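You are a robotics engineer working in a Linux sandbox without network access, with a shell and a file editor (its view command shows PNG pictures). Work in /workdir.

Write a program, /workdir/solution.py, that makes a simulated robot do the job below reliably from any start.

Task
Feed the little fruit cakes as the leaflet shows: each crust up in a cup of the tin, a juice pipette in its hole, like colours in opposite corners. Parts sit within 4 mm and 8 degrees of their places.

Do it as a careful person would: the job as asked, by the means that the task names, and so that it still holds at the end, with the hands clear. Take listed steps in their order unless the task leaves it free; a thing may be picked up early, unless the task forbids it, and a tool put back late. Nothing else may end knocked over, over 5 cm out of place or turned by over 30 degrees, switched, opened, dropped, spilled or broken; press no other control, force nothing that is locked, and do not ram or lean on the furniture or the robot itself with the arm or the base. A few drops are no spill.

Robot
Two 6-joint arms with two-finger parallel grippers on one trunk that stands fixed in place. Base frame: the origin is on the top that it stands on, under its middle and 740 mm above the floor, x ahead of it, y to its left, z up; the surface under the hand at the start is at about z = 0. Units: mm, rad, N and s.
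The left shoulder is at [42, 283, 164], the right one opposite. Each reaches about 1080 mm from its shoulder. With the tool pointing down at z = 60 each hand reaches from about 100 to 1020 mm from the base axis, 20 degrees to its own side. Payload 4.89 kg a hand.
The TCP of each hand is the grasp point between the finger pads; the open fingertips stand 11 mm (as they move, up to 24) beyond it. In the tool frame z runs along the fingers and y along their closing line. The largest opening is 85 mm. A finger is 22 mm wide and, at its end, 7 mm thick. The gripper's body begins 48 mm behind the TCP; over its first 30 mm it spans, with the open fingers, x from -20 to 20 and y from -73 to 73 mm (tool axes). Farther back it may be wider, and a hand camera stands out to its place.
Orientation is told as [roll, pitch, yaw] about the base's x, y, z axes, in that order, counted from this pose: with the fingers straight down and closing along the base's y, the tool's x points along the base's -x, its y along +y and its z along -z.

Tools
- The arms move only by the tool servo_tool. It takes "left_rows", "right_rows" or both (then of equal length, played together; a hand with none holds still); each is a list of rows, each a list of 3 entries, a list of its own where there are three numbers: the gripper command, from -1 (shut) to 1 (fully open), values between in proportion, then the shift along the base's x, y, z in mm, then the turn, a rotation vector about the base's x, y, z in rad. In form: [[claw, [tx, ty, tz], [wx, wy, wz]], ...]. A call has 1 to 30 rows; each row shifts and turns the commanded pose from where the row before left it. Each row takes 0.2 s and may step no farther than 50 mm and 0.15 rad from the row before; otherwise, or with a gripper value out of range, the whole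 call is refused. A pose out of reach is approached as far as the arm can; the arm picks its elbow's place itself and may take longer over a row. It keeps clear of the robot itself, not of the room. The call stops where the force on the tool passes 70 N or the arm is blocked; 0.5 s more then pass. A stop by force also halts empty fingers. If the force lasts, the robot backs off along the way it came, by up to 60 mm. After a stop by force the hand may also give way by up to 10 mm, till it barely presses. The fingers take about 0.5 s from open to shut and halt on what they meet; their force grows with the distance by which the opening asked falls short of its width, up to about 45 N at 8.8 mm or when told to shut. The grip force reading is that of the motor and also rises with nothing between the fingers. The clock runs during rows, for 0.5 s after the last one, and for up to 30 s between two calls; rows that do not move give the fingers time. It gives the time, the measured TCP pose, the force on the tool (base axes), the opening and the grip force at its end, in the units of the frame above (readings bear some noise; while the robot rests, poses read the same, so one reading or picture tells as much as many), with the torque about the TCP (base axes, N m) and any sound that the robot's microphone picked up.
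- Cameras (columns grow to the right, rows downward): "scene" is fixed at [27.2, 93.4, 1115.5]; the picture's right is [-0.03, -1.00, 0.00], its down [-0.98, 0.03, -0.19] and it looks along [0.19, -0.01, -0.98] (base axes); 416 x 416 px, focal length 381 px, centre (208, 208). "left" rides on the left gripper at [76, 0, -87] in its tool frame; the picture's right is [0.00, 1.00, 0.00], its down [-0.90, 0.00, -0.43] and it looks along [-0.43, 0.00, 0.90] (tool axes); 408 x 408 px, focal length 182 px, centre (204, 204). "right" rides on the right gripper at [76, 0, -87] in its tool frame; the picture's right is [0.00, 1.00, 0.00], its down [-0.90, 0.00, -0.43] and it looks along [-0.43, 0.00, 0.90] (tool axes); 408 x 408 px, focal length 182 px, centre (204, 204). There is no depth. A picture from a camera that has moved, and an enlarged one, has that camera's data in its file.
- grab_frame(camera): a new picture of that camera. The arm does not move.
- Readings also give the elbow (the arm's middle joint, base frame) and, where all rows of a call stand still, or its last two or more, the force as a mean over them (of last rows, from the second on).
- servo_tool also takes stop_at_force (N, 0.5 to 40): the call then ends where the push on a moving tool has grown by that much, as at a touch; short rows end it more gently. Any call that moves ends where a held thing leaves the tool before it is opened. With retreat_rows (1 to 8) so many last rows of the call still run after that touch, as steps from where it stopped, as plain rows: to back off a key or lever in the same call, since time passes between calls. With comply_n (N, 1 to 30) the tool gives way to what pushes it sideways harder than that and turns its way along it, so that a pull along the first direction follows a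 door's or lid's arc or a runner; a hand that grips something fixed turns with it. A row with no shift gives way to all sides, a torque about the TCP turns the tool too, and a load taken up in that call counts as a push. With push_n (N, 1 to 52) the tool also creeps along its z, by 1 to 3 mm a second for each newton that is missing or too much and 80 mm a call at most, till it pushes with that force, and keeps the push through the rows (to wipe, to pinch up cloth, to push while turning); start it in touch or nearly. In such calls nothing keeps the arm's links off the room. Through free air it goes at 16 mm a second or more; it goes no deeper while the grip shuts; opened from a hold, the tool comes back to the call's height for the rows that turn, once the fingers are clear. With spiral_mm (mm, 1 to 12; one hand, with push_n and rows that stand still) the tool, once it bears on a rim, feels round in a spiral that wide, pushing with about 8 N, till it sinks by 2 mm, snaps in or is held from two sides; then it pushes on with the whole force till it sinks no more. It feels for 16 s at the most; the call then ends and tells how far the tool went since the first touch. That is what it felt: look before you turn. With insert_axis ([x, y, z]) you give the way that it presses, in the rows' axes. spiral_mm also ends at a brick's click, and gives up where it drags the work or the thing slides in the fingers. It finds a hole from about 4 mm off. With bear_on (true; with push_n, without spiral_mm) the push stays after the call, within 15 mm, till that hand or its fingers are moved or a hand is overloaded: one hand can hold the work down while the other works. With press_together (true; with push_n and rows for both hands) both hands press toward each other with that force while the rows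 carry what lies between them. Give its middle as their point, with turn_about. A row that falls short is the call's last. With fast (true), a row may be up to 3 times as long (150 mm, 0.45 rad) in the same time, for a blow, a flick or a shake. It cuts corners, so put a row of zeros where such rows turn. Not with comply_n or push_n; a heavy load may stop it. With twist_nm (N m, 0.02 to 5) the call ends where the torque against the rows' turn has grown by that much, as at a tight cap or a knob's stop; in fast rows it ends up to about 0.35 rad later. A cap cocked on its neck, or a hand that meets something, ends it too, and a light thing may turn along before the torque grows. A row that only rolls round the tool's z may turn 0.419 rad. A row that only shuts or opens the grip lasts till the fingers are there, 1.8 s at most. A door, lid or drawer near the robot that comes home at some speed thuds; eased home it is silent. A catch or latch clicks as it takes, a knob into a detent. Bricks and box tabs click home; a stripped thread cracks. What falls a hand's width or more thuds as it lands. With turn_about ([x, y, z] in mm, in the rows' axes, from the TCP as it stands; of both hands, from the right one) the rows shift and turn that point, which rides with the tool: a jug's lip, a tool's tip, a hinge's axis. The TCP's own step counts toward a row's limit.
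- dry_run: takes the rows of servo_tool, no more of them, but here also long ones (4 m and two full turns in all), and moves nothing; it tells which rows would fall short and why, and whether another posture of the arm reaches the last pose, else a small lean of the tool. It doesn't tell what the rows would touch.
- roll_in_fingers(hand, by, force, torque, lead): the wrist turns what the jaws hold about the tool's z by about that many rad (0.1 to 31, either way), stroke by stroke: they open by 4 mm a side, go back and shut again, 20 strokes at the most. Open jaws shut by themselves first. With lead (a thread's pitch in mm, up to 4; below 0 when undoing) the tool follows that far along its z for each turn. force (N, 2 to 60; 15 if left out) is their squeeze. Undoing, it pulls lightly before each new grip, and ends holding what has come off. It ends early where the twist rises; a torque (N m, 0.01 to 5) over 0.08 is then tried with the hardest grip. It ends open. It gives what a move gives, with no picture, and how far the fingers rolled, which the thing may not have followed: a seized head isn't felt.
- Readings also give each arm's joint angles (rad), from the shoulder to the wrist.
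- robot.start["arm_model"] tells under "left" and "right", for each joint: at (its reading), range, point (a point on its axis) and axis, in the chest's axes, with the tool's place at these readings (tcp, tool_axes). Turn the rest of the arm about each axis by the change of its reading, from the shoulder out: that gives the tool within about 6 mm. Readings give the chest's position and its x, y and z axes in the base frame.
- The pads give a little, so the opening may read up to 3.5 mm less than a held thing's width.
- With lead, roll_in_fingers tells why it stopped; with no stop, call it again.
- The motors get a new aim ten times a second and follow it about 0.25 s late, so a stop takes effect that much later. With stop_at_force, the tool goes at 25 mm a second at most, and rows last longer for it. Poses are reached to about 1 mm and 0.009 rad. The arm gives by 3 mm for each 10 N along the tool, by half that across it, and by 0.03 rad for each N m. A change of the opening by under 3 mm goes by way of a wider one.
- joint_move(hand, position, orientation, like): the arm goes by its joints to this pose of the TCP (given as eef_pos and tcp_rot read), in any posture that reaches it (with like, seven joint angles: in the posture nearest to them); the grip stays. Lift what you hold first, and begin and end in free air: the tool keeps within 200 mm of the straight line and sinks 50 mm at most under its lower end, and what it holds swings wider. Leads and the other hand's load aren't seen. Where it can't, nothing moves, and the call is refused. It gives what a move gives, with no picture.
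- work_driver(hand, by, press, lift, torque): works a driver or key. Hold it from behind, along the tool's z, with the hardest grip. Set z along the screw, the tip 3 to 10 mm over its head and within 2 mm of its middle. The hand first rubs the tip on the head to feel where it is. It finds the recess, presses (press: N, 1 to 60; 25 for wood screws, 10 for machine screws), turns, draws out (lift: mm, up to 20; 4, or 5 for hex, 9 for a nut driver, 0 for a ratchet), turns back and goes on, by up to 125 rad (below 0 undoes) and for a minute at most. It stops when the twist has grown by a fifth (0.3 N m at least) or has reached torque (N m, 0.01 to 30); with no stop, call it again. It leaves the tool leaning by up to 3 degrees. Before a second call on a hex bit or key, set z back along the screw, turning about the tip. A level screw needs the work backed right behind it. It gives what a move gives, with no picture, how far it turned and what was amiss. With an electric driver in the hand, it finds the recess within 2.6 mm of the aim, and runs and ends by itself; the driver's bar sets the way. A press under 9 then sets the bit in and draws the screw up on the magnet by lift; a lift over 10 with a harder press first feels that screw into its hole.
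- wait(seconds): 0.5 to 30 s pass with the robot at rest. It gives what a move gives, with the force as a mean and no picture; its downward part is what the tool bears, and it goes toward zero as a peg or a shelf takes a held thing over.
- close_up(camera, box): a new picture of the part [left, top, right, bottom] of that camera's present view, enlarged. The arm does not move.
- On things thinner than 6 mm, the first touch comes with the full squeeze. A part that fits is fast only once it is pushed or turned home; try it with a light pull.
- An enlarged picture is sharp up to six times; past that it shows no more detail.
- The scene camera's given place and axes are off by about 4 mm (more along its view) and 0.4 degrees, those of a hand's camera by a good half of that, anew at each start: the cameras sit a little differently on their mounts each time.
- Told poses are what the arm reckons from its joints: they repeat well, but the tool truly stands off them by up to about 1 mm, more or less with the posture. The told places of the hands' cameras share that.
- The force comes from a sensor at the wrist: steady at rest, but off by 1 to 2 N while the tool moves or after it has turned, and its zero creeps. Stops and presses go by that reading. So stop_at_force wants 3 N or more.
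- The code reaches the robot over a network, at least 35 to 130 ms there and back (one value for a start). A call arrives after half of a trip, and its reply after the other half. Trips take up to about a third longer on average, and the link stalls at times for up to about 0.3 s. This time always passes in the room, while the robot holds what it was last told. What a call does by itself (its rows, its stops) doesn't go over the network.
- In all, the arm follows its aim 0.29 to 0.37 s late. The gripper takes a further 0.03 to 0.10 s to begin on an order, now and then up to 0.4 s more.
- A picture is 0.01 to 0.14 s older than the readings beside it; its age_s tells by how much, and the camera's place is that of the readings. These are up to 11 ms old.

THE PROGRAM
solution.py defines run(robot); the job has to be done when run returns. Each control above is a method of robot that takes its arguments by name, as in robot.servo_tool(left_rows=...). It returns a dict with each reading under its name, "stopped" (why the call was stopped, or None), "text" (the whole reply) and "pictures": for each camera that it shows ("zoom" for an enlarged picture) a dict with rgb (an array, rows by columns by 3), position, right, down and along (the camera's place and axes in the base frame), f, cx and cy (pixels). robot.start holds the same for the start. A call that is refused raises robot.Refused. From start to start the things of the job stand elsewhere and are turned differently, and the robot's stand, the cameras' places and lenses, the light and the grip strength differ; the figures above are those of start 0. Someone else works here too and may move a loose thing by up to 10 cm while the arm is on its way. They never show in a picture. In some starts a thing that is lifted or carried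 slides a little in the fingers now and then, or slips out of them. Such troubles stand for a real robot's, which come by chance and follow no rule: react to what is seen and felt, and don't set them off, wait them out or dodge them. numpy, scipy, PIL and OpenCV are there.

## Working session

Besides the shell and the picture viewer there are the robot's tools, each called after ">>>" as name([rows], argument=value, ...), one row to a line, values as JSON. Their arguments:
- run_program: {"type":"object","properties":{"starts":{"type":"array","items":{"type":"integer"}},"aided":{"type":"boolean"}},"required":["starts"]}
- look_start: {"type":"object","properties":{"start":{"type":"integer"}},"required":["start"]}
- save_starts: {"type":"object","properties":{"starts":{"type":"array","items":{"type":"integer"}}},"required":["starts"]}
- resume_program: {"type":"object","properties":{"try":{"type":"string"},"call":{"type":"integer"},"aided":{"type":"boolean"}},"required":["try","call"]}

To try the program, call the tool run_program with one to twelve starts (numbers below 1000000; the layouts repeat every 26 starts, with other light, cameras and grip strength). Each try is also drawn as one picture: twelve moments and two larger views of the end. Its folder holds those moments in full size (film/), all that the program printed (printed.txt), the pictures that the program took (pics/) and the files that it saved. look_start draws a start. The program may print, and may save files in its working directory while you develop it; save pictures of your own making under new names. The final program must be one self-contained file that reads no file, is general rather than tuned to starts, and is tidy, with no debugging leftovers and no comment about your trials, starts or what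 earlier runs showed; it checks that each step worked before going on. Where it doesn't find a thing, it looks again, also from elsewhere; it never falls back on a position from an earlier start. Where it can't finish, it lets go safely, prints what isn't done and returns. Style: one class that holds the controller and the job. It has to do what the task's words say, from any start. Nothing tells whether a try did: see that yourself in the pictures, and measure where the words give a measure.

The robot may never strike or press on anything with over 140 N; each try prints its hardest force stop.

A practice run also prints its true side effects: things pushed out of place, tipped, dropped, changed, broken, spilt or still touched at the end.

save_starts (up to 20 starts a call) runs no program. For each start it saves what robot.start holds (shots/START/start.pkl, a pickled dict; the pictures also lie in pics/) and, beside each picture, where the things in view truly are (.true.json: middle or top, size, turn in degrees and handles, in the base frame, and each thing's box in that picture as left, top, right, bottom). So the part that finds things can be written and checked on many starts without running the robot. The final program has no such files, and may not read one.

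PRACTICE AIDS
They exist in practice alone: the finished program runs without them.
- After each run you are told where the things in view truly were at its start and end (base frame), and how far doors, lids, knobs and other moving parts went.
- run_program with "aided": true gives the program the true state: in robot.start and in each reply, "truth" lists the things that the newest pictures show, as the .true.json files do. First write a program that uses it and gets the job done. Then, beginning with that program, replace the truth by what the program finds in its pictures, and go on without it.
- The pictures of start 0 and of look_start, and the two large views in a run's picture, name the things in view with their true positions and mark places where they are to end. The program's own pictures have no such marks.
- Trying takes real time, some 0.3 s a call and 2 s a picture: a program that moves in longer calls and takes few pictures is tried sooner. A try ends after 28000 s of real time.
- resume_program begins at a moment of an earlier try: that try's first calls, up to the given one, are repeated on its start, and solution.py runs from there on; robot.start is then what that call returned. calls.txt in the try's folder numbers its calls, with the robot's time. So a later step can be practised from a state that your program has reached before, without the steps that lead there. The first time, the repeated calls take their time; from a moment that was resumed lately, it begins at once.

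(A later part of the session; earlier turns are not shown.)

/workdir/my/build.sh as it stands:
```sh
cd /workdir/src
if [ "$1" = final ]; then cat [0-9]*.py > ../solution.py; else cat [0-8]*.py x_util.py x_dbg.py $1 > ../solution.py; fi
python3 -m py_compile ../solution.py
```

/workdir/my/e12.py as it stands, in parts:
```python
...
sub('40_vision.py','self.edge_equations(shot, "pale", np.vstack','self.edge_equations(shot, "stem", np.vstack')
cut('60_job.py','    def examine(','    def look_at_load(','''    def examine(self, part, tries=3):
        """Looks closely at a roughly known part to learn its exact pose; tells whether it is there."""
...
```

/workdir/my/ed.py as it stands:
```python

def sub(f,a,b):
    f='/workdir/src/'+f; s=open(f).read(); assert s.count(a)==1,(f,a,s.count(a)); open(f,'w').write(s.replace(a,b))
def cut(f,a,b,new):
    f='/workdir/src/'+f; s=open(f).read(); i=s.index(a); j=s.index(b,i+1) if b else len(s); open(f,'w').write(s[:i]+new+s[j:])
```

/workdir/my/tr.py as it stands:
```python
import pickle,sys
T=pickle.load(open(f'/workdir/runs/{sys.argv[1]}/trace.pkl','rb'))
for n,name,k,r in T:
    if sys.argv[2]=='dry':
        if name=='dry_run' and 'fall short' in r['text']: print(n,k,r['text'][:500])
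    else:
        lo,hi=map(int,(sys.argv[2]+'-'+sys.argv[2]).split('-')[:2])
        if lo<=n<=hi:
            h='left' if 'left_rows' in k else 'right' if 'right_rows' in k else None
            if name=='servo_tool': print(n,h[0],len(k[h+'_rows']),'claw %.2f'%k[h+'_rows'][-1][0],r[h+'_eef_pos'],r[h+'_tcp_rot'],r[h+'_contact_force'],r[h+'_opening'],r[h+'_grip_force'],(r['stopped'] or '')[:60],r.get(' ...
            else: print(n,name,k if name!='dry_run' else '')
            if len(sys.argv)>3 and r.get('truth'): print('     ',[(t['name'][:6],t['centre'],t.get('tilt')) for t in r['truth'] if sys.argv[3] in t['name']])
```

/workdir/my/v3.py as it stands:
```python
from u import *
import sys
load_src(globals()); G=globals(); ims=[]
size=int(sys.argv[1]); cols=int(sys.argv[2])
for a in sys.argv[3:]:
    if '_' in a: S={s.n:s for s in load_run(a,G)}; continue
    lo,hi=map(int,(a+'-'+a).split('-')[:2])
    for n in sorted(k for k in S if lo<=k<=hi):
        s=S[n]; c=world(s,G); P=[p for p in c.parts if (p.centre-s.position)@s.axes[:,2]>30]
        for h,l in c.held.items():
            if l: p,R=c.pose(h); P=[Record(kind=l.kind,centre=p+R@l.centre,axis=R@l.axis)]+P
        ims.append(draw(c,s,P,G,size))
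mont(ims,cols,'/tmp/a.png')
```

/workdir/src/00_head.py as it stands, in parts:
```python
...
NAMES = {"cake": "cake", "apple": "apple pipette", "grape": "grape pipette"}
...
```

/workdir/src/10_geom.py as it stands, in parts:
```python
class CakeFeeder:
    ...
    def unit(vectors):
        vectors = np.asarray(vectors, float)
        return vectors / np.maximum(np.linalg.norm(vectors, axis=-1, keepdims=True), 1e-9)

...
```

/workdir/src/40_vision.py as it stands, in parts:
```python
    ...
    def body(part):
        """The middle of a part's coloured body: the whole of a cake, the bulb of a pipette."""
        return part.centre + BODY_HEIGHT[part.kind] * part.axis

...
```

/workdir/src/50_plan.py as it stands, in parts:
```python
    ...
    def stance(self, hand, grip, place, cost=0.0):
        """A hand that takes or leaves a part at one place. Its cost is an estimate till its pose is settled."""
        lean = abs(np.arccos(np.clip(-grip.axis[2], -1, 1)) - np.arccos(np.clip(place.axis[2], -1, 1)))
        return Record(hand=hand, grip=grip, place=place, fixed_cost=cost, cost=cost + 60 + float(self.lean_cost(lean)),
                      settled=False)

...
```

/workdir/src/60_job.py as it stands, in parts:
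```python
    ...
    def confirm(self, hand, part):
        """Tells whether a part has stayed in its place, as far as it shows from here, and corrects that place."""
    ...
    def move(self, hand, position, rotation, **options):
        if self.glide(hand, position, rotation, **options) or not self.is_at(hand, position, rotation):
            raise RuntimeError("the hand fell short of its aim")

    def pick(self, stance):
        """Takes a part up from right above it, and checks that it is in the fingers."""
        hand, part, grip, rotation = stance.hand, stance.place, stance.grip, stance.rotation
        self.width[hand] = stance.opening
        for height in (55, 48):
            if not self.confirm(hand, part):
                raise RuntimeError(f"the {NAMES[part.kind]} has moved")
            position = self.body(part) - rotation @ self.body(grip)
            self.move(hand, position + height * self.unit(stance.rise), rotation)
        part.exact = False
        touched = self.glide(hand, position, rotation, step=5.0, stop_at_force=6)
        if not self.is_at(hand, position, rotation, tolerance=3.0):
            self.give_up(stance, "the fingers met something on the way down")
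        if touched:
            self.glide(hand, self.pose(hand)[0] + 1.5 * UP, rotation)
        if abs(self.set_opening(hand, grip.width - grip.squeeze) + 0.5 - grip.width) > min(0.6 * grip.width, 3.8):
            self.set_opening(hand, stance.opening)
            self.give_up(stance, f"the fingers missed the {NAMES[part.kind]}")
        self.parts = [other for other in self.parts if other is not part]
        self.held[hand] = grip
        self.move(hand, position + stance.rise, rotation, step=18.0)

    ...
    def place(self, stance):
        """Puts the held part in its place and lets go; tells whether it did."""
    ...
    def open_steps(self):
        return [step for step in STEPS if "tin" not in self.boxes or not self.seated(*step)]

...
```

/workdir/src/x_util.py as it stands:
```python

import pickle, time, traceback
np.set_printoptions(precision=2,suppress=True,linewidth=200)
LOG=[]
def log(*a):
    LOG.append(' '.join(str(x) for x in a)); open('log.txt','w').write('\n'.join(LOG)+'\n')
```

```bash
cd /workdir; cp -r src src_bak1; for s in 44 48 51; do echo == $s; my/lg 020_start$s 150 | grep -v "find_part\|survey" | grep -B4 -A2 "Looking again"; n=$(grep "Looking again" runs/020_start$s/log.txt | head -1 | cut -d' ' -f1 | tr -d '#'); python3 my/tr.py 020_start$s $((n-4))-$((n-2)) cake | cut -c1-170; done
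```

```text
== 44
#98 pick [<l lean30 grip-30[12  0 26] cake(172.5 320.1 24.4|-.01 -.00 1.00 q0.88) op75 c465>]
#99 confirm [left cake(172.1 319.9 24.4|-.00 -.00 1.00 q0.93)] -> True q0.93
#101 confirm [left cake(172.3 319.8 24.4|-.00 -.00 1.00 q0.89)] -> True q0.89
#106 rule_out [<l lean30 grip-30[12  0 26] cake(172.3 319.8 24.4|-.00 -.00 1.00 q0.89) op75 c465>]
#106 !! Looking again: the fingers missed the cake.
#139 recognise [cake [] [106. 268.  25.]] -> cake(107.5 264.9 24.0|-.00 .01 1.00 q0.86) 
#141 pick [<l lean14 grip-15[-1  0 27] cake(107.5 264.9 24.0|-.00 .01 1.00 q0.86) op75 c422>]
102 l 4 claw 0.76 [172.4, 317.3, 101.4] [-0.012, -0.517, 2.102] [1.6, 1.1, 0.5] 75.1 0.0  
      [('little', [438.0, 347.0, 26.0], 86), ('little', [236.0, 43.0, 27.0], 0), ('little', [228.0, 412.0, 25.0], 0), ('little', [107.0, 266.0, 25.0], 0), ('cake f', [568
103 l 13 claw 0.76 [173.3, 318.0, 53.5] [-0.014, -0.527, 2.103] [-0.9, -0.1, -0.3] 75.1 0.0  
      [('little', [438.0, 347.0, 26.0], 86), ('little', [236.0, 43.0, 27.0], 0), ('little', [228.0, 412.0, 25.0], 0), ('little', [107.0, 266.0, 25.0], 0), ('cake f', [568
104 l 3 claw 0.12 [173.4, 318.1, 53.5] [-0.003, -0.531, 2.098] [-0.3, 0.1, 0.1] 47.2 0.0  
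      [('little', [438.0, 347.0, 26.0], 86), ('little', [236.0, 43.0, 27.0], 0), ('little', [228.0, 412.0, 25.0], 0), ('little', [107.0, 266.0, 25.0], 0), ('cake f', [568
== 48
#97 pick [<l lean44 grip45[-16   0  23] cake(136.9 316.0 24.1|.00 .00 1.00 q0.91) op75 c728>]
#98 confirm [left cake(136.7 315.8 24.1|.00 .00 1.00 q0.97)] -> True q0.97
#100 confirm [left cake(136.6 316.2 24.1|.00 .00 1.00 q0.97)] -> True q0.97
#105 rule_out [<l lean44 grip45[-16   0  23] cake(136.6 316.2 24.1|.00 .00 1.00 q0.97) op75 c728>]
#105 !! Looking again: the fingers missed the cake.
#138 recognise [cake [] [ 79. 238.  25.]] -> cake(83.1 235.9 23.9|-.01 -.00 1.00 q0.89) 
#140 pick [<l lean15 grip-15[ 4  0 24] cake(83.1 235.9 23.9|-.01 -.00 1.00 q0.89) op75 c174>]
101 l 4 claw 0.76 [140.1, 311.4, 99.9] [-0.007, 0.78, -1.056] [0.7, -1.5, -1.2] 75.2 0.1  
      [('little', [187.0, 581.0, 26.0], 86), ('little', [83.0, 235.0, 25.0], 0), ('little', [315.0, 126.0, 27.0], 0), ('little', [343.0, 464.0, 43.0], 0), ('cake f', [546
102 l 13 claw 0.76 [138.7, 311.2, 51.3] [-0.004, 0.787, -1.045] [0.0, 0.1, 0.1] 75.2 0.0  
      [('little', [187.0, 581.0, 26.0], 86), ('little', [83.0, 235.0, 25.0], 0), ('little', [315.0, 126.0, 27.0], 0), ('little', [343.0, 464.0, 43.0], 0), ('cake f', [546
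103 l 3 claw 0.12 [138.7, 311.2, 51.3] [-0.004, 0.787, -1.045] [-0.1, 0.1, -0.2] 48.0 0.1  
      [('little', [187.0, 581.0, 26.0], 86), ('little', [83.0, 235.0, 25.0], 0), ('little', [315.0, 126.0, 27.0], 0), ('little', [343.0, 464.0, 43.0], 0), ('cake f', [546
== 51
#97 pick [<l lean0 grip0[ 0  0 25] cake(356.7 323.6 42.7|.00 -.00 1.00 q0.95) op75 c104>]
#98 confirm [left cake(356.5 323.8 42.7|.00 .00 1.00 q0.96)] -> True q0.96
#100 confirm [left cake(356.6 323.7 42.7|.00 .00 1.00 q0.97)] -> True q0.97
#105 rule_out [<l lean0 grip0[ 0  0 25] cake(356.6 323.7 42.7|.00 .00 1.00 q0.97) op75 c104>]
#105 !! Looking again: the fingers missed the cake.
#138 recognise [cake [] [280. 304.  45.]] -> cake(281.5 302.4 42.7|-.00 .01 1.00 q0.88) 
#140 pick [<l lean15 grip-15[ 4  0 24] cake(215.4 347.8 42.8|.00 -.00 1.00 q0.91) op75 c227>]
101 l 4 claw 0.76 [356.5, 323.8, 115.9] [-0.002, 0.004, -2.1] [0.9, 0.1, -0.9] 74.9 0.1  
      [('little', [216.0, 347.0, 43.0], 0), ('little', [323.0, 18.0, 27.0], 0), ('little', [107.0, 220.0, 25.0], 0), ('little', [282.0, 302.0, 43.0], 0), ('cake f', [512.
102 l 13 claw 0.76 [356.5, 324.1, 67.8] [-0.004, 0.004, -2.091] [0.0, 0.2, -0.3] 74.9 0.2  
      [('little', [216.0, 347.0, 43.0], 0), ('little', [323.0, 18.0, 27.0], 0), ('little', [107.0, 220.0, 25.0], 0), ('little', [282.0, 302.0, 43.0], 0), ('cake f', [512.
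103 l 3 claw 0.12 [356.5, 324.1, 67.8] [-0.004, 0.004, -2.091] [0.3, 0.3, -0.1] 48.0 0.1  
      [('little', [216.0, 347.0, 43.0], 0), ('little', [323.0, 18.0, 27.0], 0), ('little', [107.0, 220.0, 25.0], 0), ('little', [282.0, 302.0, 43.0], 0), ('cake f', [512.
```

```bash
cd /workdir/my && cat > e13.py <<'EOF'
from ed import *
sub('60_job.py','''        for height in (55, 48):
            if not self.confirm(hand, part):
                raise RuntimeError(f"the {NAMES[part.kind]} has moved")
            position = self.body(part) - rotation @ self.body(grip)
            self.move(hand, position + height * self.unit(stance.rise), rotation)
        part.exact = False
''','''        self.move(hand, self.grasp_position(stance) + 50 * self.unit(stance.rise), rotation)
        position = self.grasp_position(stance)
        part.exact = False
''')
sub('60_job.py','''    def pick(self''','''    def grasp_position(self, stance):
        """Where the tool takes its part, by a new look at it."""
        if not self.confirm(stance.hand, stance.place):
            raise RuntimeError(f"the {NAMES[stance.place.kind]} has moved")
        return self.body(stance.place) - stance.rotation @ self.body(stance.grip)

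    def pick(self''')
EOF
python3 e13.py; cat > ../src/h2.py <<'EOF'
def hook(c,P={'cake':0.3,'apple':0.8,'grape':0.8}):
    globals()['PATIENCE']=12; globals()['MAX_MOVES']=50
    rs=np.random.default_rng(int(abs(c.state['left_eef_pos'][0]*c.state['right_eef_pos'][1]*10))+SEED)
    spy=c.robot; st=Record(left=None,steps=set())
    pick=c.pick
    def pick2(stance):
        step=c.open_steps()[0]; st.left=None
        if step not in st.steps and rs.random()<P[step[0]]: st.left=int(rs.integers(6,22))
        st.steps.add(step); return pick(stance)
    c.pick=pick2
    class R:
        start=spy.start; Refused=spy.Refused
        def __getattr__(s,n): return getattr(spy,n)
        def servo_tool(s,**k):
            h='left' if 'left_rows' in k else 'right'; rows=k[h+'_rows']
            if c.held[h] and st.left is not None and len(k)==1:
                if st.left<len(rows):
                    j=min(st.left,28); st.left=None; z=[0.,0.,0.]; log('#### DROP',c.held[h].kind)
                    spy.servo_tool(**{h+'_rows':rows[:j]+[[r[0]+0.4,r[1],r[2]] for r in rows[j:j+2]]})
                    r=spy.servo_tool(**{h+'_rows':[[rows[0][0],z,z]]*3}); log('   at',r[h+'_eef_pos']); return r
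                st.left-=len(rows)
            return spy.servo_tool(**k)
    c.robot=R()
SEED=0
EOF
bash build.sh h2.py; cat > lg <<'EOF'
#!/bin/bash
grep -v "fit_box\|survey \[\|fit_mount" /workdir/runs/$1/log.txt | sed -E 's/^(#[0-9]+) t[0-9]+ */\1 /; s/-> None//; s/\[left\] *//; s/row [0-9]* \((left|right) hand\): the force on the tool changed by[a-z ]*/touch /; s/look_at_load/load/; s/([ |-])0\./\1./g' | cut -c1-${2:-190}
EOF
cat > lg2 <<'EOF'
#!/bin/bash
/workdir/my/lg $1 ${2:-130} | grep -v "find_part\|survey\|-> True\| load \|STOP touch" | sed -n '/DROP\|!!/,$p'
EOF
chmod +x lg2
```

```text
(no output)
```

>>> run_program(starts=[30,43,47,50], aided=true)

```text
start 30: the program ran to its end; ended at 1340 s after 886 calls; force stops 0; side effects: none; picture: runs/021_start30/film.png
truly, at the start (base frame, mm): four cup tin middle [288.0, 64.0, 14.0], turned -94.0 degrees; little fruit cake middle [232.0, 387.0, 25.0], turned -113.0 degrees; little fruit cake middle [253.0, 299.0, 43.0], turned 40.0 degrees; little fruit cake middle [150.0, 150.0, 25.0], turned 172.0 degrees; apple juice pipette middle [356.0, -110.0, 37.0], turned -102.0 degrees; little fruit cake middle [345.0, 417.0, 25.0], turned 78.0 degrees; grape juice pipette middle [312.0, -102.0, 37.0], turned -102.0 degrees; cake feeding leaflet middle [543.0, 119.0, 133.0], turned -95.0 degrees; cooling board middle [316.0, 266.0, 9.0], turned -91.0 degrees
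truly, at the end (base frame, mm): four cup tin middle [282.0, 62.0, 14.0], turned -96.0 degrees; little fruit cake middle [329.0, 99.0, 27.0], turned -144.0 degrees; apple juice pipette middle [321.0, 15.0, 55.0], turned -42.0 degrees; little fruit cake middle [235.0, 25.0, 27.0], turned 14.0 degrees; little fruit cake middle [321.0, 15.0, 27.0], turned 166.0 degrees; apple juice pipette middle [245.0, 110.0, 55.0], turned -106.0 degrees; little fruit cake middle [245.0, 109.0, 27.0], turned -15.0 degrees; grape juice pipette middle [328.0, 99.0, 55.0], turned -93.0 degrees
Looking again: the cake slipped out of the fingers.
Looking again: the cake slipped out of the fingers.
Looking again: the cake has moved.
Looking again: the apple pipette slipped out of the fingers.
Looking again: the apple pipette slipped out of the fingers.
Looking again: the grape pipette slipped out of the fingers.
Looking again: the grape pipette slipped out of the fingers.
Looking again: the cake has moved.
Looking again: the apple pipette has moved.
Looking again: the grape pipette has moved.
Looking again: the apple pipette has moved.
Looking again: the grape pipette slipped out of the fingers.
Looking again: no loose grape pipette is in sight.
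Not done: the grape pipette in the near right cup.

start 43: the program ran to its end; ended at 2681 s after 1549 calls; force stops 0; side effects: none; picture: runs/021_start43/film.png
truly, at the start (base frame, mm): four cup tin middle [326.0, 71.0, 14.0], turned 94.0 degrees; little fruit cake middle [251.0, 347.0, 43.0], turned 106.0 degrees; apple juice pipette middle [205.0, -127.0, 37.0], turned -75.0 degrees; little fruit cake middle [243.0, 214.0, 33.0], turned 89.0 degrees; grape juice pipette middle [248.0, -115.0, 37.0], turned -75.0 degrees; little fruit cake middle [389.0, 276.0, 43.0], turned 81.0 degrees; apple juice pipette middle [332.0, -90.0, 37.0], turned -75.0 degrees; little fruit cake middle [366.0, 436.0, 25.0], turned 20.0 degrees; grape juice pipette middle [290.0, -103.0, 37.0], turned -75.0 degrees; cake feeding leaflet middle [594.0, 131.0, 133.0], turned -88.0 degrees; cooling board middle [337.0, 304.0, 9.0], turned -73.0 degrees; pipette rack middle [269.0, -109.0, 15.0], turned -75.0 degrees
truly, at the end (base frame, mm): four cup tin middle [326.0, 69.0, 14.0], turned 93.0 degrees; little fruit cake middle [371.0, 30.0, 27.0], turned 44.0 degrees; apple juice pipette middle [286.0, 25.0, 55.0], turned -59.0 degrees; little fruit cake middle [282.0, 108.0, 27.0], turned 90.0 degrees; grape juice pipette middle [371.0, 30.0, 55.0], turned 166.0 degrees; little fruit cake middle [366.0, 113.0, 27.0], turned 110.0 degrees; apple juice pipette middle [281.0, 108.0, 55.0], turned -167.0 degrees; little fruit cake middle [287.0, 24.0, 27.0], turned -7.0 degrees; grape juice pipette middle [318.0, 45.0, 34.0], turned -7.0 degrees
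Looking again: the cake slipped out of the fingers.
Looking again: the cake slipped out of the fingers.
Looking again: the apple pipette slipped out of the fingers.
Looking again: the grape pipette slipped out of the fingers.
Looking again: the cake slipped out of the fingers.
Looking again: the apple pipette has moved.
Looking again: the apple pipette has moved.
Looking again: the apple pipette has moved.
Looking again: the apple pipette has moved.
Looking again: the apple pipette has moved.
Looking again: the left arm did not get out of the way.
Looking again: the table could not be looked over.
Looking again: the apple pipette has moved.
Not done: the apple pipette in the near left cup, the apple pipette in the far r

start 47: the program ran to its end; ended at 578 s after 392 calls; force stops 0; side effects: none; picture: runs/021_start47/film.png
truly, at the start (base frame, mm): four cup tin middle [300.0, 119.0, 14.0], turned -91.0 degrees; little fruit cake middle [251.0, 396.0, 43.0], turned 35.0 degrees; apple juice pipette middle [250.0, -19.0, 37.0], turned -116.0 degrees; little fruit cake middle [334.0, 349.0, 43.0], turned -110.0 degrees; grape juice pipette middle [290.0, -39.0, 37.0], turned -116.0 degrees; little fruit cake middle [115.0, 101.0, 25.0], turned 151.0 degrees; apple juice pipette middle [369.0, -77.0, 37.0], turned -116.0 degrees; little fruit cake middle [133.0, 262.0, 25.0], turned -58.0 degrees; grape juice pipette middle [329.0, -58.0, 37.0], turned -116.0 degrees; cake feeding leaflet middle [526.0, 133.0, 133.0], turned -86.0 degrees; cooling board middle [279.0, 323.0, 9.0], turned -94.0 degrees; pipette rack middle [310.0, -48.0, 15.0], turned -116.0 degrees
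truly, at the end (base frame, mm): four cup tin middle [300.0, 119.0, 14.0], turned -91.0 degrees; little fruit cake middle [258.0, 161.0, 27.0], turned -16.0 degrees; apple juice pipette middle [257.0, 162.0, 55.0], turned -81.0 degrees; little fruit cake middle [343.0, 161.0, 27.0], turned -154.0 degrees; grape juice pipette middle [342.0, 161.0, 55.0], turned -87.0 degrees; little fruit cake middle [341.0, 76.0, 27.0], turned -179.0 degrees; apple juice pipette middle [342.0, 75.0, 55.0], turned -102.0 degrees; little fruit cake middle [257.0, 76.0, 27.0], turned -134.0 degrees; grape juice pipette middle [258.0, 75.0, 55.0], turned 60.0 degrees
Looking again: the cake has moved.
Looking again: the apple pipette slipped out of the fingers.
Looking again: the grape pipette slipped out of the fingers.
Done: four cakes in the tin, each with its pipette.

start 50: the program ran to its end; ended at 976 s after 624 calls; force stops 0; side effects: none; picture: runs/021_start50/film.png
truly, at the start (base frame, mm): four cup tin middle [320.0, 74.0, 14.0], turned -78.0 degrees; little fruit cake middle [266.0, 330.0, 43.0], turned -7.0 degrees; apple juice pipette middle [243.0, -112.0, 37.0], turned -75.0 degrees; little fruit cake middle [416.0, 336.0, 43.0], turned -100.0 degrees; grape juice pipette middle [285.0, -101.0, 37.0], turned -75.0 degrees; little fruit cake middle [155.0, 199.0, 25.0], turned 159.0 degrees; apple juice pipette middle [370.0, -77.0, 37.0], turned -75.0 degrees; little fruit cake middle [316.0, 436.0, 25.0], turned 178.0 degrees; grape juice pipette middle [328.0, -90.0, 37.0], turned -75.0 degrees; cake feeding leaflet middle [606.0, 89.0, 133.0], turned -89.0 degrees; pipette rack middle [307.0, -95.0, 15.0], turned -75.0 degrees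; cooling board middle [327.0, 308.0, 9.0], turned -103.0 degrees
truly, at the end (base frame, mm): four cup tin middle [319.0, 74.0, 14.0], turned -78.0 degrees; little fruit cake middle [369.0, 41.0, 27.0], turned -52.0 degrees; apple juice pipette middle [270.0, 106.0, 55.0], turned -46.0 degrees; little fruit cake middle [352.0, 123.0, 27.0], turned -130.0 degrees; grape juice pipette middle [286.0, -100.0, 37.0], turned -75.0 degrees; little fruit cake middle [270.0, 106.0, 27.0], turned -98.0 degrees; apple juice pipette middle [53.0, 27.0, 7.0], turned 84.0 degrees; little fruit cake middle [287.0, 23.0, 27.0], turned 103.0 degrees; grape juice pipette middle [328.0, -89.0, 37.0], turned -75.0 degrees
Looking again: the cake slipped out of the fingers.
Looking again: the apple pipette slipped out of the fingers.
Looking again: the apple pipette can't be gripped where it lies.
Looking again: the apple pipette can't be gripped where it lies.
Looking again: the apple pipette can't be gripped where it lies.
Looking again: the apple pipette can't be gripped where it lies.
Looking again: the apple pipette can't be gripped where it lies.
Looking again: the apple pipette can't be gripped where it lies.
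Looking again: the apple pipette can't be gripped where it lies.
Looking again: the apple pipette can't be gripped where it lies.
Looking again: the apple pipette can't be gripped where it lies.
Looking again: the apple pipette can't be gripped where it lies.
Looking again: the apple pipette can't be gripped where it lies.
Not done: the apple pipette in the far right cup, the grape pipette in the far l
```

```bash
cd /workdir; my/lg2 021_start30 120 | sed -n '/DROP apple/,$p' | head -120
```

```text
#### DROP apple
   at [247.9, 109.3, 170.7]
#294 !! Looking again: the apple pipette slipped out of the fingers.
#327 recognise [apple [] [106. 190.   8.]] -> apple(103.6 201.6 7.3|.09 -1.00 -.00 q0.95) 
#329 pick [<l lean1 grip0[ 0  0 28] apple(356.6 -109.0 37.0|-.02 .03 1.00 q0.80) op35 c161>]
#335 place [<l lean0 grip0[ 0  0 28] apple(248.1 109.8 55.0|.00 .00 1.00) op35 c154>]
#350 pick [<l lean45 grip-45[ 4  0 32] apple(103.6 201.6 7.3|.09 -1.00 -.00 q0.95) op35 c821>]
#356 place [<l lean45 grip-45[ 4  0 32] apple(328.8 19.9 55.0|.00 .00 1.00) op35 c535>]
#### DROP apple
   at [156.7, 135.0, 158.8]
#358 !! Looking again: the apple pipette slipped out of the fingers.
#391 recognise [apple [] [160. -74.   8.]] -> apple(150.0 -96.2 5.7|.39 .92 .05 q0.64) 
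#393 pick [<l lean27 grip-60[ 7  0 28] apple(150.0 -96.2 5.7|.39 .92 .05 q0.64) op35 c637>]
#399 place [<l lean59 grip-60[ 7  0 28] apple(328.8 19.9 55.0|.00 .00 1.00) op35 c765>]
#409 place [<l lean59 grip-60[ 9  0 26] apple(328.0 20.0 55.0|.00 .00 1.00) op35 c657>]
#423 pick [<l lean1 grip0[ 0  0 28] grape(269.4 -92.4 36.8|-.03 -.01 1.00 q0.93) op35 c123>]
#429 place [<l lean0 grip0[ 0  0 28] grape(333.3 104.0 55.0|.00 .00 1.00) op35 c134>]
#### DROP grape
   at [333.8, 104.1, 146.4]
#434 !! Looking again: the grape pipette slipped out of the fingers.
#468 recognise [grape [] [406.  82.   8.]] -> grape(389.2 95.0 6.7|.80 -.60 -.01 q0.76) 
#470 pick [<l lean2 grip0[ 0  0 28] grape(312.4 -101.3 37.1|-.03 -.01 1.00 q0.94) op35 c84>]
#476 place [<l lean0 grip0[ 0  0 28] grape(333.2 104.4 55.0|.00 .00 1.00) op35 c137>]
#490 pick [<l lean0 grip-90[23  0 20] grape(389.2 95.0 6.7|.80 -.60 -.01 q0.76) op35 c439>]
#### DROP grape
   at [408.6, 80.6, 161.9]
#497 !! Looking again: the grape pipette slipped out of the fingers.
#530 recognise [cake [] [235.  25.  25.]] -> cake(236.0 25.2 26.7|-.05 -.01 1.00 q0.83) 
#534 recognise [cake [] [322.  16.  25.]] -> cake(320.7 15.9 27.2|-.03 -.00 1.00 q0.72) 
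#538 recognise [apple [] [322.  16.  73.]] -> apple(321.0 15.3 56.1|-.01 -.01 1.00 q0.75) 
#542 recognise [grape [] [394. 151.   8.]] -> grape(390.6 174.1 18.0|.11 -.89 -.44 q0.62) 
#544 pick [<l lean0 grip0[ 0  0 25] cake(333.2 104.5 27.0|-.00 -.00 1.00 q0.82) op75 c145>]
#545 confirm [left cake(333.2 104.5 27.0|-.00 -.00 1.00 q0.82)] -> False q0.85
#545 !! Looking again: the cake has moved.
#578 recognise [cake [] [328. 100.  25.]] -> cake(329.0 99.4 26.6|-.00 -.04 1.00 q0.69) 
#582 recognise [grape [] [394. 151.   8.]] -> grape(390.4 174.1 17.7|.11 -.89 -.44 q0.63) 
#584 pick [<l lean0 grip0[ 0  0 25] cake(248.1 109.5 27.0|-.00 -.00 1.00 q0.82) op75 c164>]
#590 place [<l lean0 grip0[ 0  0 25] cake(285.5 267.1 43.0|.00 .00 1.00) op75 c69>]
#606 recognise [cake [] [285.48 267.06  43.  ]] -> cake(284.7 267.4 42.8|.01 .00 1.00 q0.90) 
#608 pick [<l lean44 grip-45[ 4  0 32] apple(248.6 110.5 55.0|.00 .00 1.00 q0.93) op35 c710>]
#609 confirm [left apple(248.6 110.5 55.0|.00 .00 1.00 q0.93)] -> False q0.00
#609 !! Looking again: the apple pipette has moved.
#642 recognise [apple [] [283. 271.  73.]] -> apple(285.2 267.7 71.1|-.02 -.00 1.00 q0.88) 
#646 recognise [grape [] [394. 151.   8.]] -> grape(390.8 173.3 19.3|.11 -.88 -.47 q0.63) 
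#648 pick [<l lean44 grip-45[ 4  0 32] grape(332.0 105.1 55.0|-.00 .00 1.00 q0.78) op35 c753>]
#649 confirm [left grape(332.0 105.1 55.0|-.00 .00 1.00 q0.78)] -> False q0.81
#649 !! Looking again: the grape pipette has moved.
#682 recognise [grape [] [394. 151.   8.]] -> grape(390.7 173.6 17.6|.10 -.89 -.44 q0.53) 
#686 recognise [grape [] [328. 100.  73.]] -> grape(328.2 99.4 55.5|-.05 .00 1.00 q0.83) 
#688 pick [<l lean0 grip0[ 0  0 25] cake(284.7 267.4 42.8|.01 .00 1.00 q0.90) op75 c78>]
#694 place [<l lean0 grip0[ 0  0 25] cake(244.0 109.1 27.0|.00 .00 1.00) op75 c146>]
#708 pick [<l lean0 grip0[ 0  0 28] apple(285.2 267.7 71.1|-.02 -.00 1.00 q0.88) op35 c72>]
#709 confirm [left apple(285.2 267.7 71.1|-.02 -.00 1.00 q0.88)] -> False q0.00
#709 !! Looking again: the apple pipette has moved.
#742 recognise [apple [] [244. 112.  73.]] -> apple(244.7 110.0 55.5|-.00 -.01 1.00 q0.85) 
#746 recognise [grape [] [394. 151.   8.]] -> grape(390.6 173.1 18.4|.10 -.89 -.44 q0.72) 
#748 pick [<l lean26 grip90[27  0 20] grape(390.6 173.1 18.4|.10 -.89 -.44 q0.72) op24 c741>]
#754 place [<l lean0 grip90[27  0 20] grape(320.0 -240.0 7.4|.50 .87 .00) op24 c286>]
#768 recognise [grape [] [ 328.5  -225.28    7.4 ]] -> grape(319.7 -238.9 7.1|.50 .87 -.01 q0.93) 
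#770 pick [<l lean45 grip-45[ 4  0 32] grape(319.7 -238.9 7.1|.50 .87 -.01 q0.93) op35 c850>]
#776 place [<l lean45 grip-45[ 4  0 32] grape(234.7 24.9 54.6|.00 .00 1.00) op35 c558>]
   #777 STOP row 10 (left hand): the held thing left the tool; the comma [345.7, -220.9, 370.0]
#777 !! Looking again: the grape pipette slipped out of the fingers.
#885 !! Looking again: no loose grape pipette is in sight.
#886 !! Not done: the grape pipette in the near right cup.
cpu 230.433819293
```

```bash
cd /workdir; my/lg2 021_start43 120 | sed -n '/DROP apple/,$p' | head -48; my/lg2 021_start43 140 | grep -B8 -A4 "did not get out"
```

```text
#### DROP apple
   at [282.7, 109.1, 137.3]
#306 !! Looking again: the apple pipette slipped out of the fingers.
#340 recognise [apple [] [283. 109.  73.]] -> apple(283.1 107.9 54.7|-.01 -.04 1.00 q0.85) 
#342 pick [<l lean2 grip0[ 0  0 28] apple(205.3 -126.7 37.0|-.03 -.03 1.00 q0.95) op35 c263>]
#348 place [<l lean0 grip0[ 0  0 28] apple(370.8 29.4 55.0|.00 .00 1.00) op35 c122>]
#365 pick [<l lean2 grip0[ 0  0 28] grape(290.4 -103.0 36.7|-.03 -.02 1.00 q0.88) op35 c91>]
#371 place [<l lean0 grip0[ 0  0 28] grape(365.9 113.8 55.0|.00 .00 1.00) op35 c138>]
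#### DROP grape
   at [359.5, 60.2, 184.0]
#373 !! Looking again: the grape pipette slipped out of the fingers.
#406 recognise [grape [] [319.  64.  36.]] -> grape(322.4 42.4 25.5|-.18 .92 .34 q0.68) 
#408 pick [<l lean2 grip0[ 0  0 28] grape(248.2 -115.3 37.0|-.03 -.02 1.00 q0.77) op35 c128>]
#414 place [<l lean0 grip0[ 0  0 28] grape(365.9 113.8 55.0|.00 .00 1.00) op35 c141>]
#427 make_room [grape(322.4 42.4 25.5|-.18 .92 .34 q0.68)]
#429 pick [<l lean0 grip0[ 0  0 25] cake(286.2 24.5 27.0|-.00 -.00 1.00 q0.88) op75 c104>]
#435 place [<l lean0 grip0[ 0  0 25] cake(317.0 266.0 43.0|.00 .00 1.00) op75 c89>]
#### DROP cake
   at [306.5, 71.6, 172.1]
#437 !! Looking again: the cake slipped out of the fingers.
#470 recognise [cake [] [286.  25.  25.]] -> cake(286.6 25.7 26.3|.02 -.00 1.00 q0.89) 
#470 make_room [grape(322.4 42.4 25.5|-.18 .92 .34 q0.68)]
#472 pick [<l lean1 grip0[ 0  0 25] cake(286.6 25.7 26.3|.02 -.00 1.00 q0.89) op75 c138>]
#478 place [<l lean0 grip0[ 0  0 25] cake(317.3 266.1 43.0|.00 .00 1.00) op75 c90>]
#490 pick [<l lean0 grip0[ 0  0 25] cake(371.3 30.0 27.0|-.00 -.00 1.00 q0.88) op75 c171>]
#496 place [<l lean0 grip0[ 0  0 25] cake(420.0 -200.0 25.0|.00 .00 1.00) op75 c84>]
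#511 pick [<l lean0 grip0[ 0  0 25] cake(282.7 109.0 27.0|-.00 .00 1.00 q0.89) op75 c204>]
#517 place [<l lean0 grip0[ 0  0 25] cake(500.0 460.0 25.0|.00 .00 1.00) op75 c101>]
#529 pick [<l lean0 grip0[ 0  0 25] cake(365.7 114.2 27.0|-.00 -.00 1.00 q0.87) op75 c165>]
#535 place [<l lean0 grip0[ 0  0 25] cake(320.0 520.0 25.0|.00 .00 1.00) op75 c147>]
#551 pick [<l lean44 grip-45[ 4  0 32] apple(371.5 30.3 55.0|-.00 -.00 1.00 q0.87) op35 c742>]
#552 confirm [left apple(371.5 30.3 55.0|-.00 -.00 1.00 q0.87)] -> False q0.00
#552 !! Looking again: the apple pipette has moved.
#585 recognise [cake [] [319. 520.  25.]] -> cake(320.6 520.5 24.2|-.00 -.00 1.00 q0.77) 
#589 recognise [cake [] [319. 268.  45.]] -> cake(317.8 266.5 42.3|.01 .01 1.00 q0.88) 
#593 recognise [cake [] [ 424. -200.   25.]] -> cake(420.9 -200.7 24.6|-.01 -.00 1.00 q0.82) 
#598 recognise [cake [] [502. 460.  25.]] -> cake(501.3 460.3 24.2|-.01 -.00 1.00 q0.70) 
#602 recognise [apple [] [ 418. -200.   73.]] -> apple(420.4 -200.5 52.4|-.01 -.00 1.00 q0.89) 
#606 recognise [apple [] [499. 460.  73.]] -> apple(500.6 459.9 52.5|-.01 .01 1.00 q0.84) 
#610 recognise [grape [] [322. 520.  73.]] -> grape(309.4 516.0 55.4|.44 .17 .88 q0.25) 
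#612 recognise [grape [] [322. 520.  73.]] -> grape(317.2 532.0 56.6|.13 -.48 .87 q0.37) 
#614 pick [<l lean0 grip0[ 0  0 25] cake(320.6 520.5 24.2|-.00 -.00 1.00 q0.77) op75 c61>]
#620 place [<l lean0 grip0[ 0  0 25] cake(370.6 29.5 27.0|.00 .00 1.00) op75 c248>]
#637 pick [<l lean0 grip0[ 0  0 25] cake(317.8 266.5 42.3|.01 .01 1.00 q0.88) op75 c96>]
#643 place [<l lean0 grip0[ 0  0 25] cake(366.0 113.6 27.0|.00 .00 1.00) op75 c142>]
#658 pick [<l lean0 grip0[ 0  0 25] cake(420.9 -200.7 24.6|-.01 -.00 1.00 q0.82) op75 c113>]
#664 place [<l lean0 grip0[ 0  0 25] cake(286.6 25.3 27.0|.00 .00 1.00) op75 c175>]
#680 pick [<l lean0 grip0[ 0  0 25] cake(501.3 460.3 24.2|-.01 -.00 1.00 q0.70) op75 c116>]
#1341 recognise [cake [] [319. 520.  25.]] -> cake(319.9 519.5 24.1|-.00 -.00 1.00 q0.79) 
#1345 recognise [cake [] [ 421. -200.   25.]] -> cake(420.2 -199.6 24.4|-.00 .00 1.00 q0.82) 
#1350 recognise [cake [] [502. 460.  25.]] -> cake(500.1 460.7 24.2|-.00 -.00 1.00 q0.71) 
#1354 recognise [apple [] [502. 460.  55.]] -> apple(500.4 459.9 52.7|.01 -.05 1.00 q0.90) 
#1358 recognise [apple [] [ 421. -200.   55.]] -> apple(418.9 -199.6 53.1|-.05 .02 1.00 q0.90) 
#1362 recognise [grape [] [319. 520.  73.]] -> grape(306.0 519.5 55.0|.46 -.04 .89 q0.28) 
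#1364 recognise [grape [] [319. 520.  73.]] -> grape(329.2 507.2 58.0|-.43 .44 .79 q0.23) 
#1366 recognise [grape [] [319. 520.  73.]] -> grape(321.0 524.5 72.6|-.34 -.73 .60 q0.29) 
#1412 !! Looking again: the left arm did not get out of the way.
#1421 !! Looking again: the table could not be looked over.
#1453 recognise [grape [] [319. 520.  73.]] -> grape(306.1 519.5 55.1|.46 -.05 .89 q0.27) 
#1455 recognise [grape [] [319. 520.  73.]] -> grape(329.2 507.1 58.3|-.43 .44 .79 q0.23) 
#1457 recognise [grape [] [319. 520.  73.]] -> grape(316.1 520.7 53.4|.08 -.10 .99 q0.33) 
```

```bash
cd /workdir/my; ./lg2 021_start50 120 | sed -n '/DROP apple/,$p' | head -8; n=$(./lg2 021_start50 | sed -n '/DROP apple/,$p' | grep recognise | head -1 | cut -d' ' -f1 | tr -d '#'); python3 v3.py 300 4 021_start50 $((n-2))-$n 021_start43 404-406 608-612 021_start30 389-391 466-468 542
```

```text
#### DROP apple
   at [366.1, -74.4, 170.6]
#248 !! Looking again: the apple pipette slipped out of the fingers.
#281 recognise [apple [] [76. 25.  8.]] -> apple(53.7 26.3 7.8|1.00 -.09 .00 q0.62) 
#283 pick [<l lean1 grip0[ 0  0 28] apple(242.6 -112.2 37.1|-.02 -.02 1.00 q0.91) op35 c68>]
#289 place [<l lean0 grip0[ 0  0 28] apple(269.1 106.0 55.0|.00 .00 1.00) op35 c147>]
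#303 make_room [apple(53.7 26.3 7.8|1.00 -.09 .00 q0.62)]
#303 !! Looking again: the apple pipette can't be gripped where it lies.
```

View /tmp/a.png

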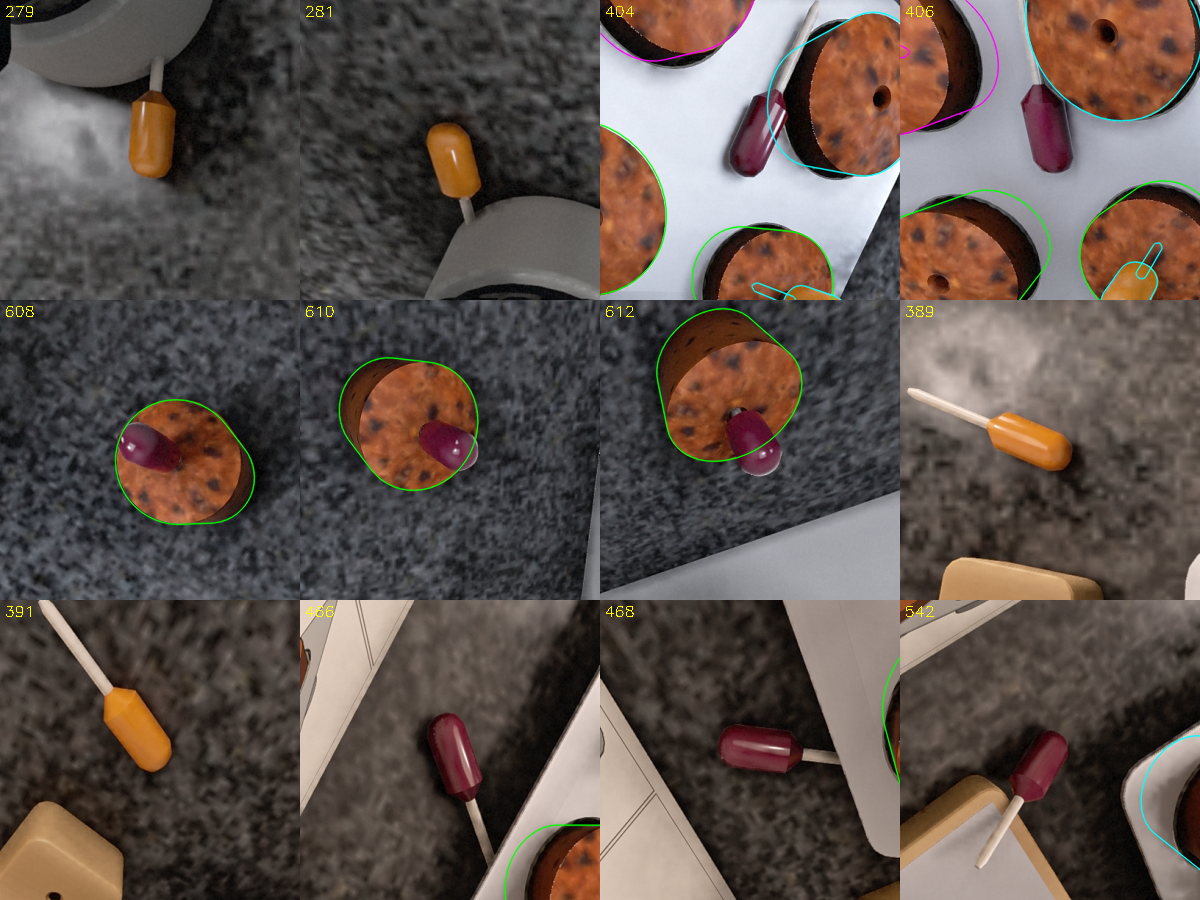

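```bash
cd /workdir/my; python3 tr.py 021_start43 1398-1424 | grep -v close_up | cut -c1-150; python3 - <<'EOF'
import pickle
T=pickle.load(open('/workdir/runs/021_start43/trace.pkl','rb'))
for n,name,k,r in T:
    if n in (1411,1412): print(r['text'][:300], r['left_joint angles'], r['right_joint angles'])
    if n in (404,406,410,427): print(n,[(t['centre'],t['tilt']) for t in r['truth'] if 'grape' in t['name']])
EOF
```

```text
1401 l 10 claw 1.00 [266.8, -70.1, 179.2] [-0.003, 0.401, -1.052] [-0.6, 3.0, 1.2] 85.2 0.0  
1405 l 9 claw 1.00 [95.9, 67.3, 186.3] [-0.003, 0.396, -1.044] [-0.4, 2.7, 0.6] 85.2 0.0  
1409 l 21 claw 1.00 [-129.9, 181.7, 179.5] [0.006, 0.403, -2.096] [1.5, 0.2, -2.6] 85.2 0.1  
1413 l 30 claw 1.00 [191.4, 116.8, 340.8] [0.215, -0.466, 0.869] [0.0, 9.1, 11.1] 85.2 0.1  
1414 l 8 claw 1.00 [249.4, 61.1, 429.4] [-0.002, -0.206, 1.565] [-1.8, 10.6, 13.6] 85.2 0.1  
1415 grab_frame {'camera': 'left'}
1418 l 11 claw 1.00 [380.7, 299.6, 429.8] [0.002, 0.005, 1.576] [-2.5, 9.8, 13.6] 85.2 0.1  
1419 grab_frame {'camera': 'left'}
1422 l 15 claw 1.00 [429.6, 300.1, 429.9] [0.002, -0.002, 0.002] [-1.4, 5.2, 6.7] 85.2 0.0  
1423 grab_frame {'camera': 'left'}
404 [([248.0, -114.0, 37.0], 0), ([318.0, 40.0, 34.0], 90)]
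406 [([248.0, -114.0, 37.0], 0), ([318.0, 40.0, 34.0], 90)]
410 [([248.0, -114.0, 37.0], 0), ([318.0, 40.0, 34.0], 90)]
427 [([366.0, 115.0, 55.0], 2), ([318.0, 40.0, 34.0], 90)]Traceback (most recent call last):
  File "<stdin>", line 4, in <module>
KeyError: 'left_joint angles'
```

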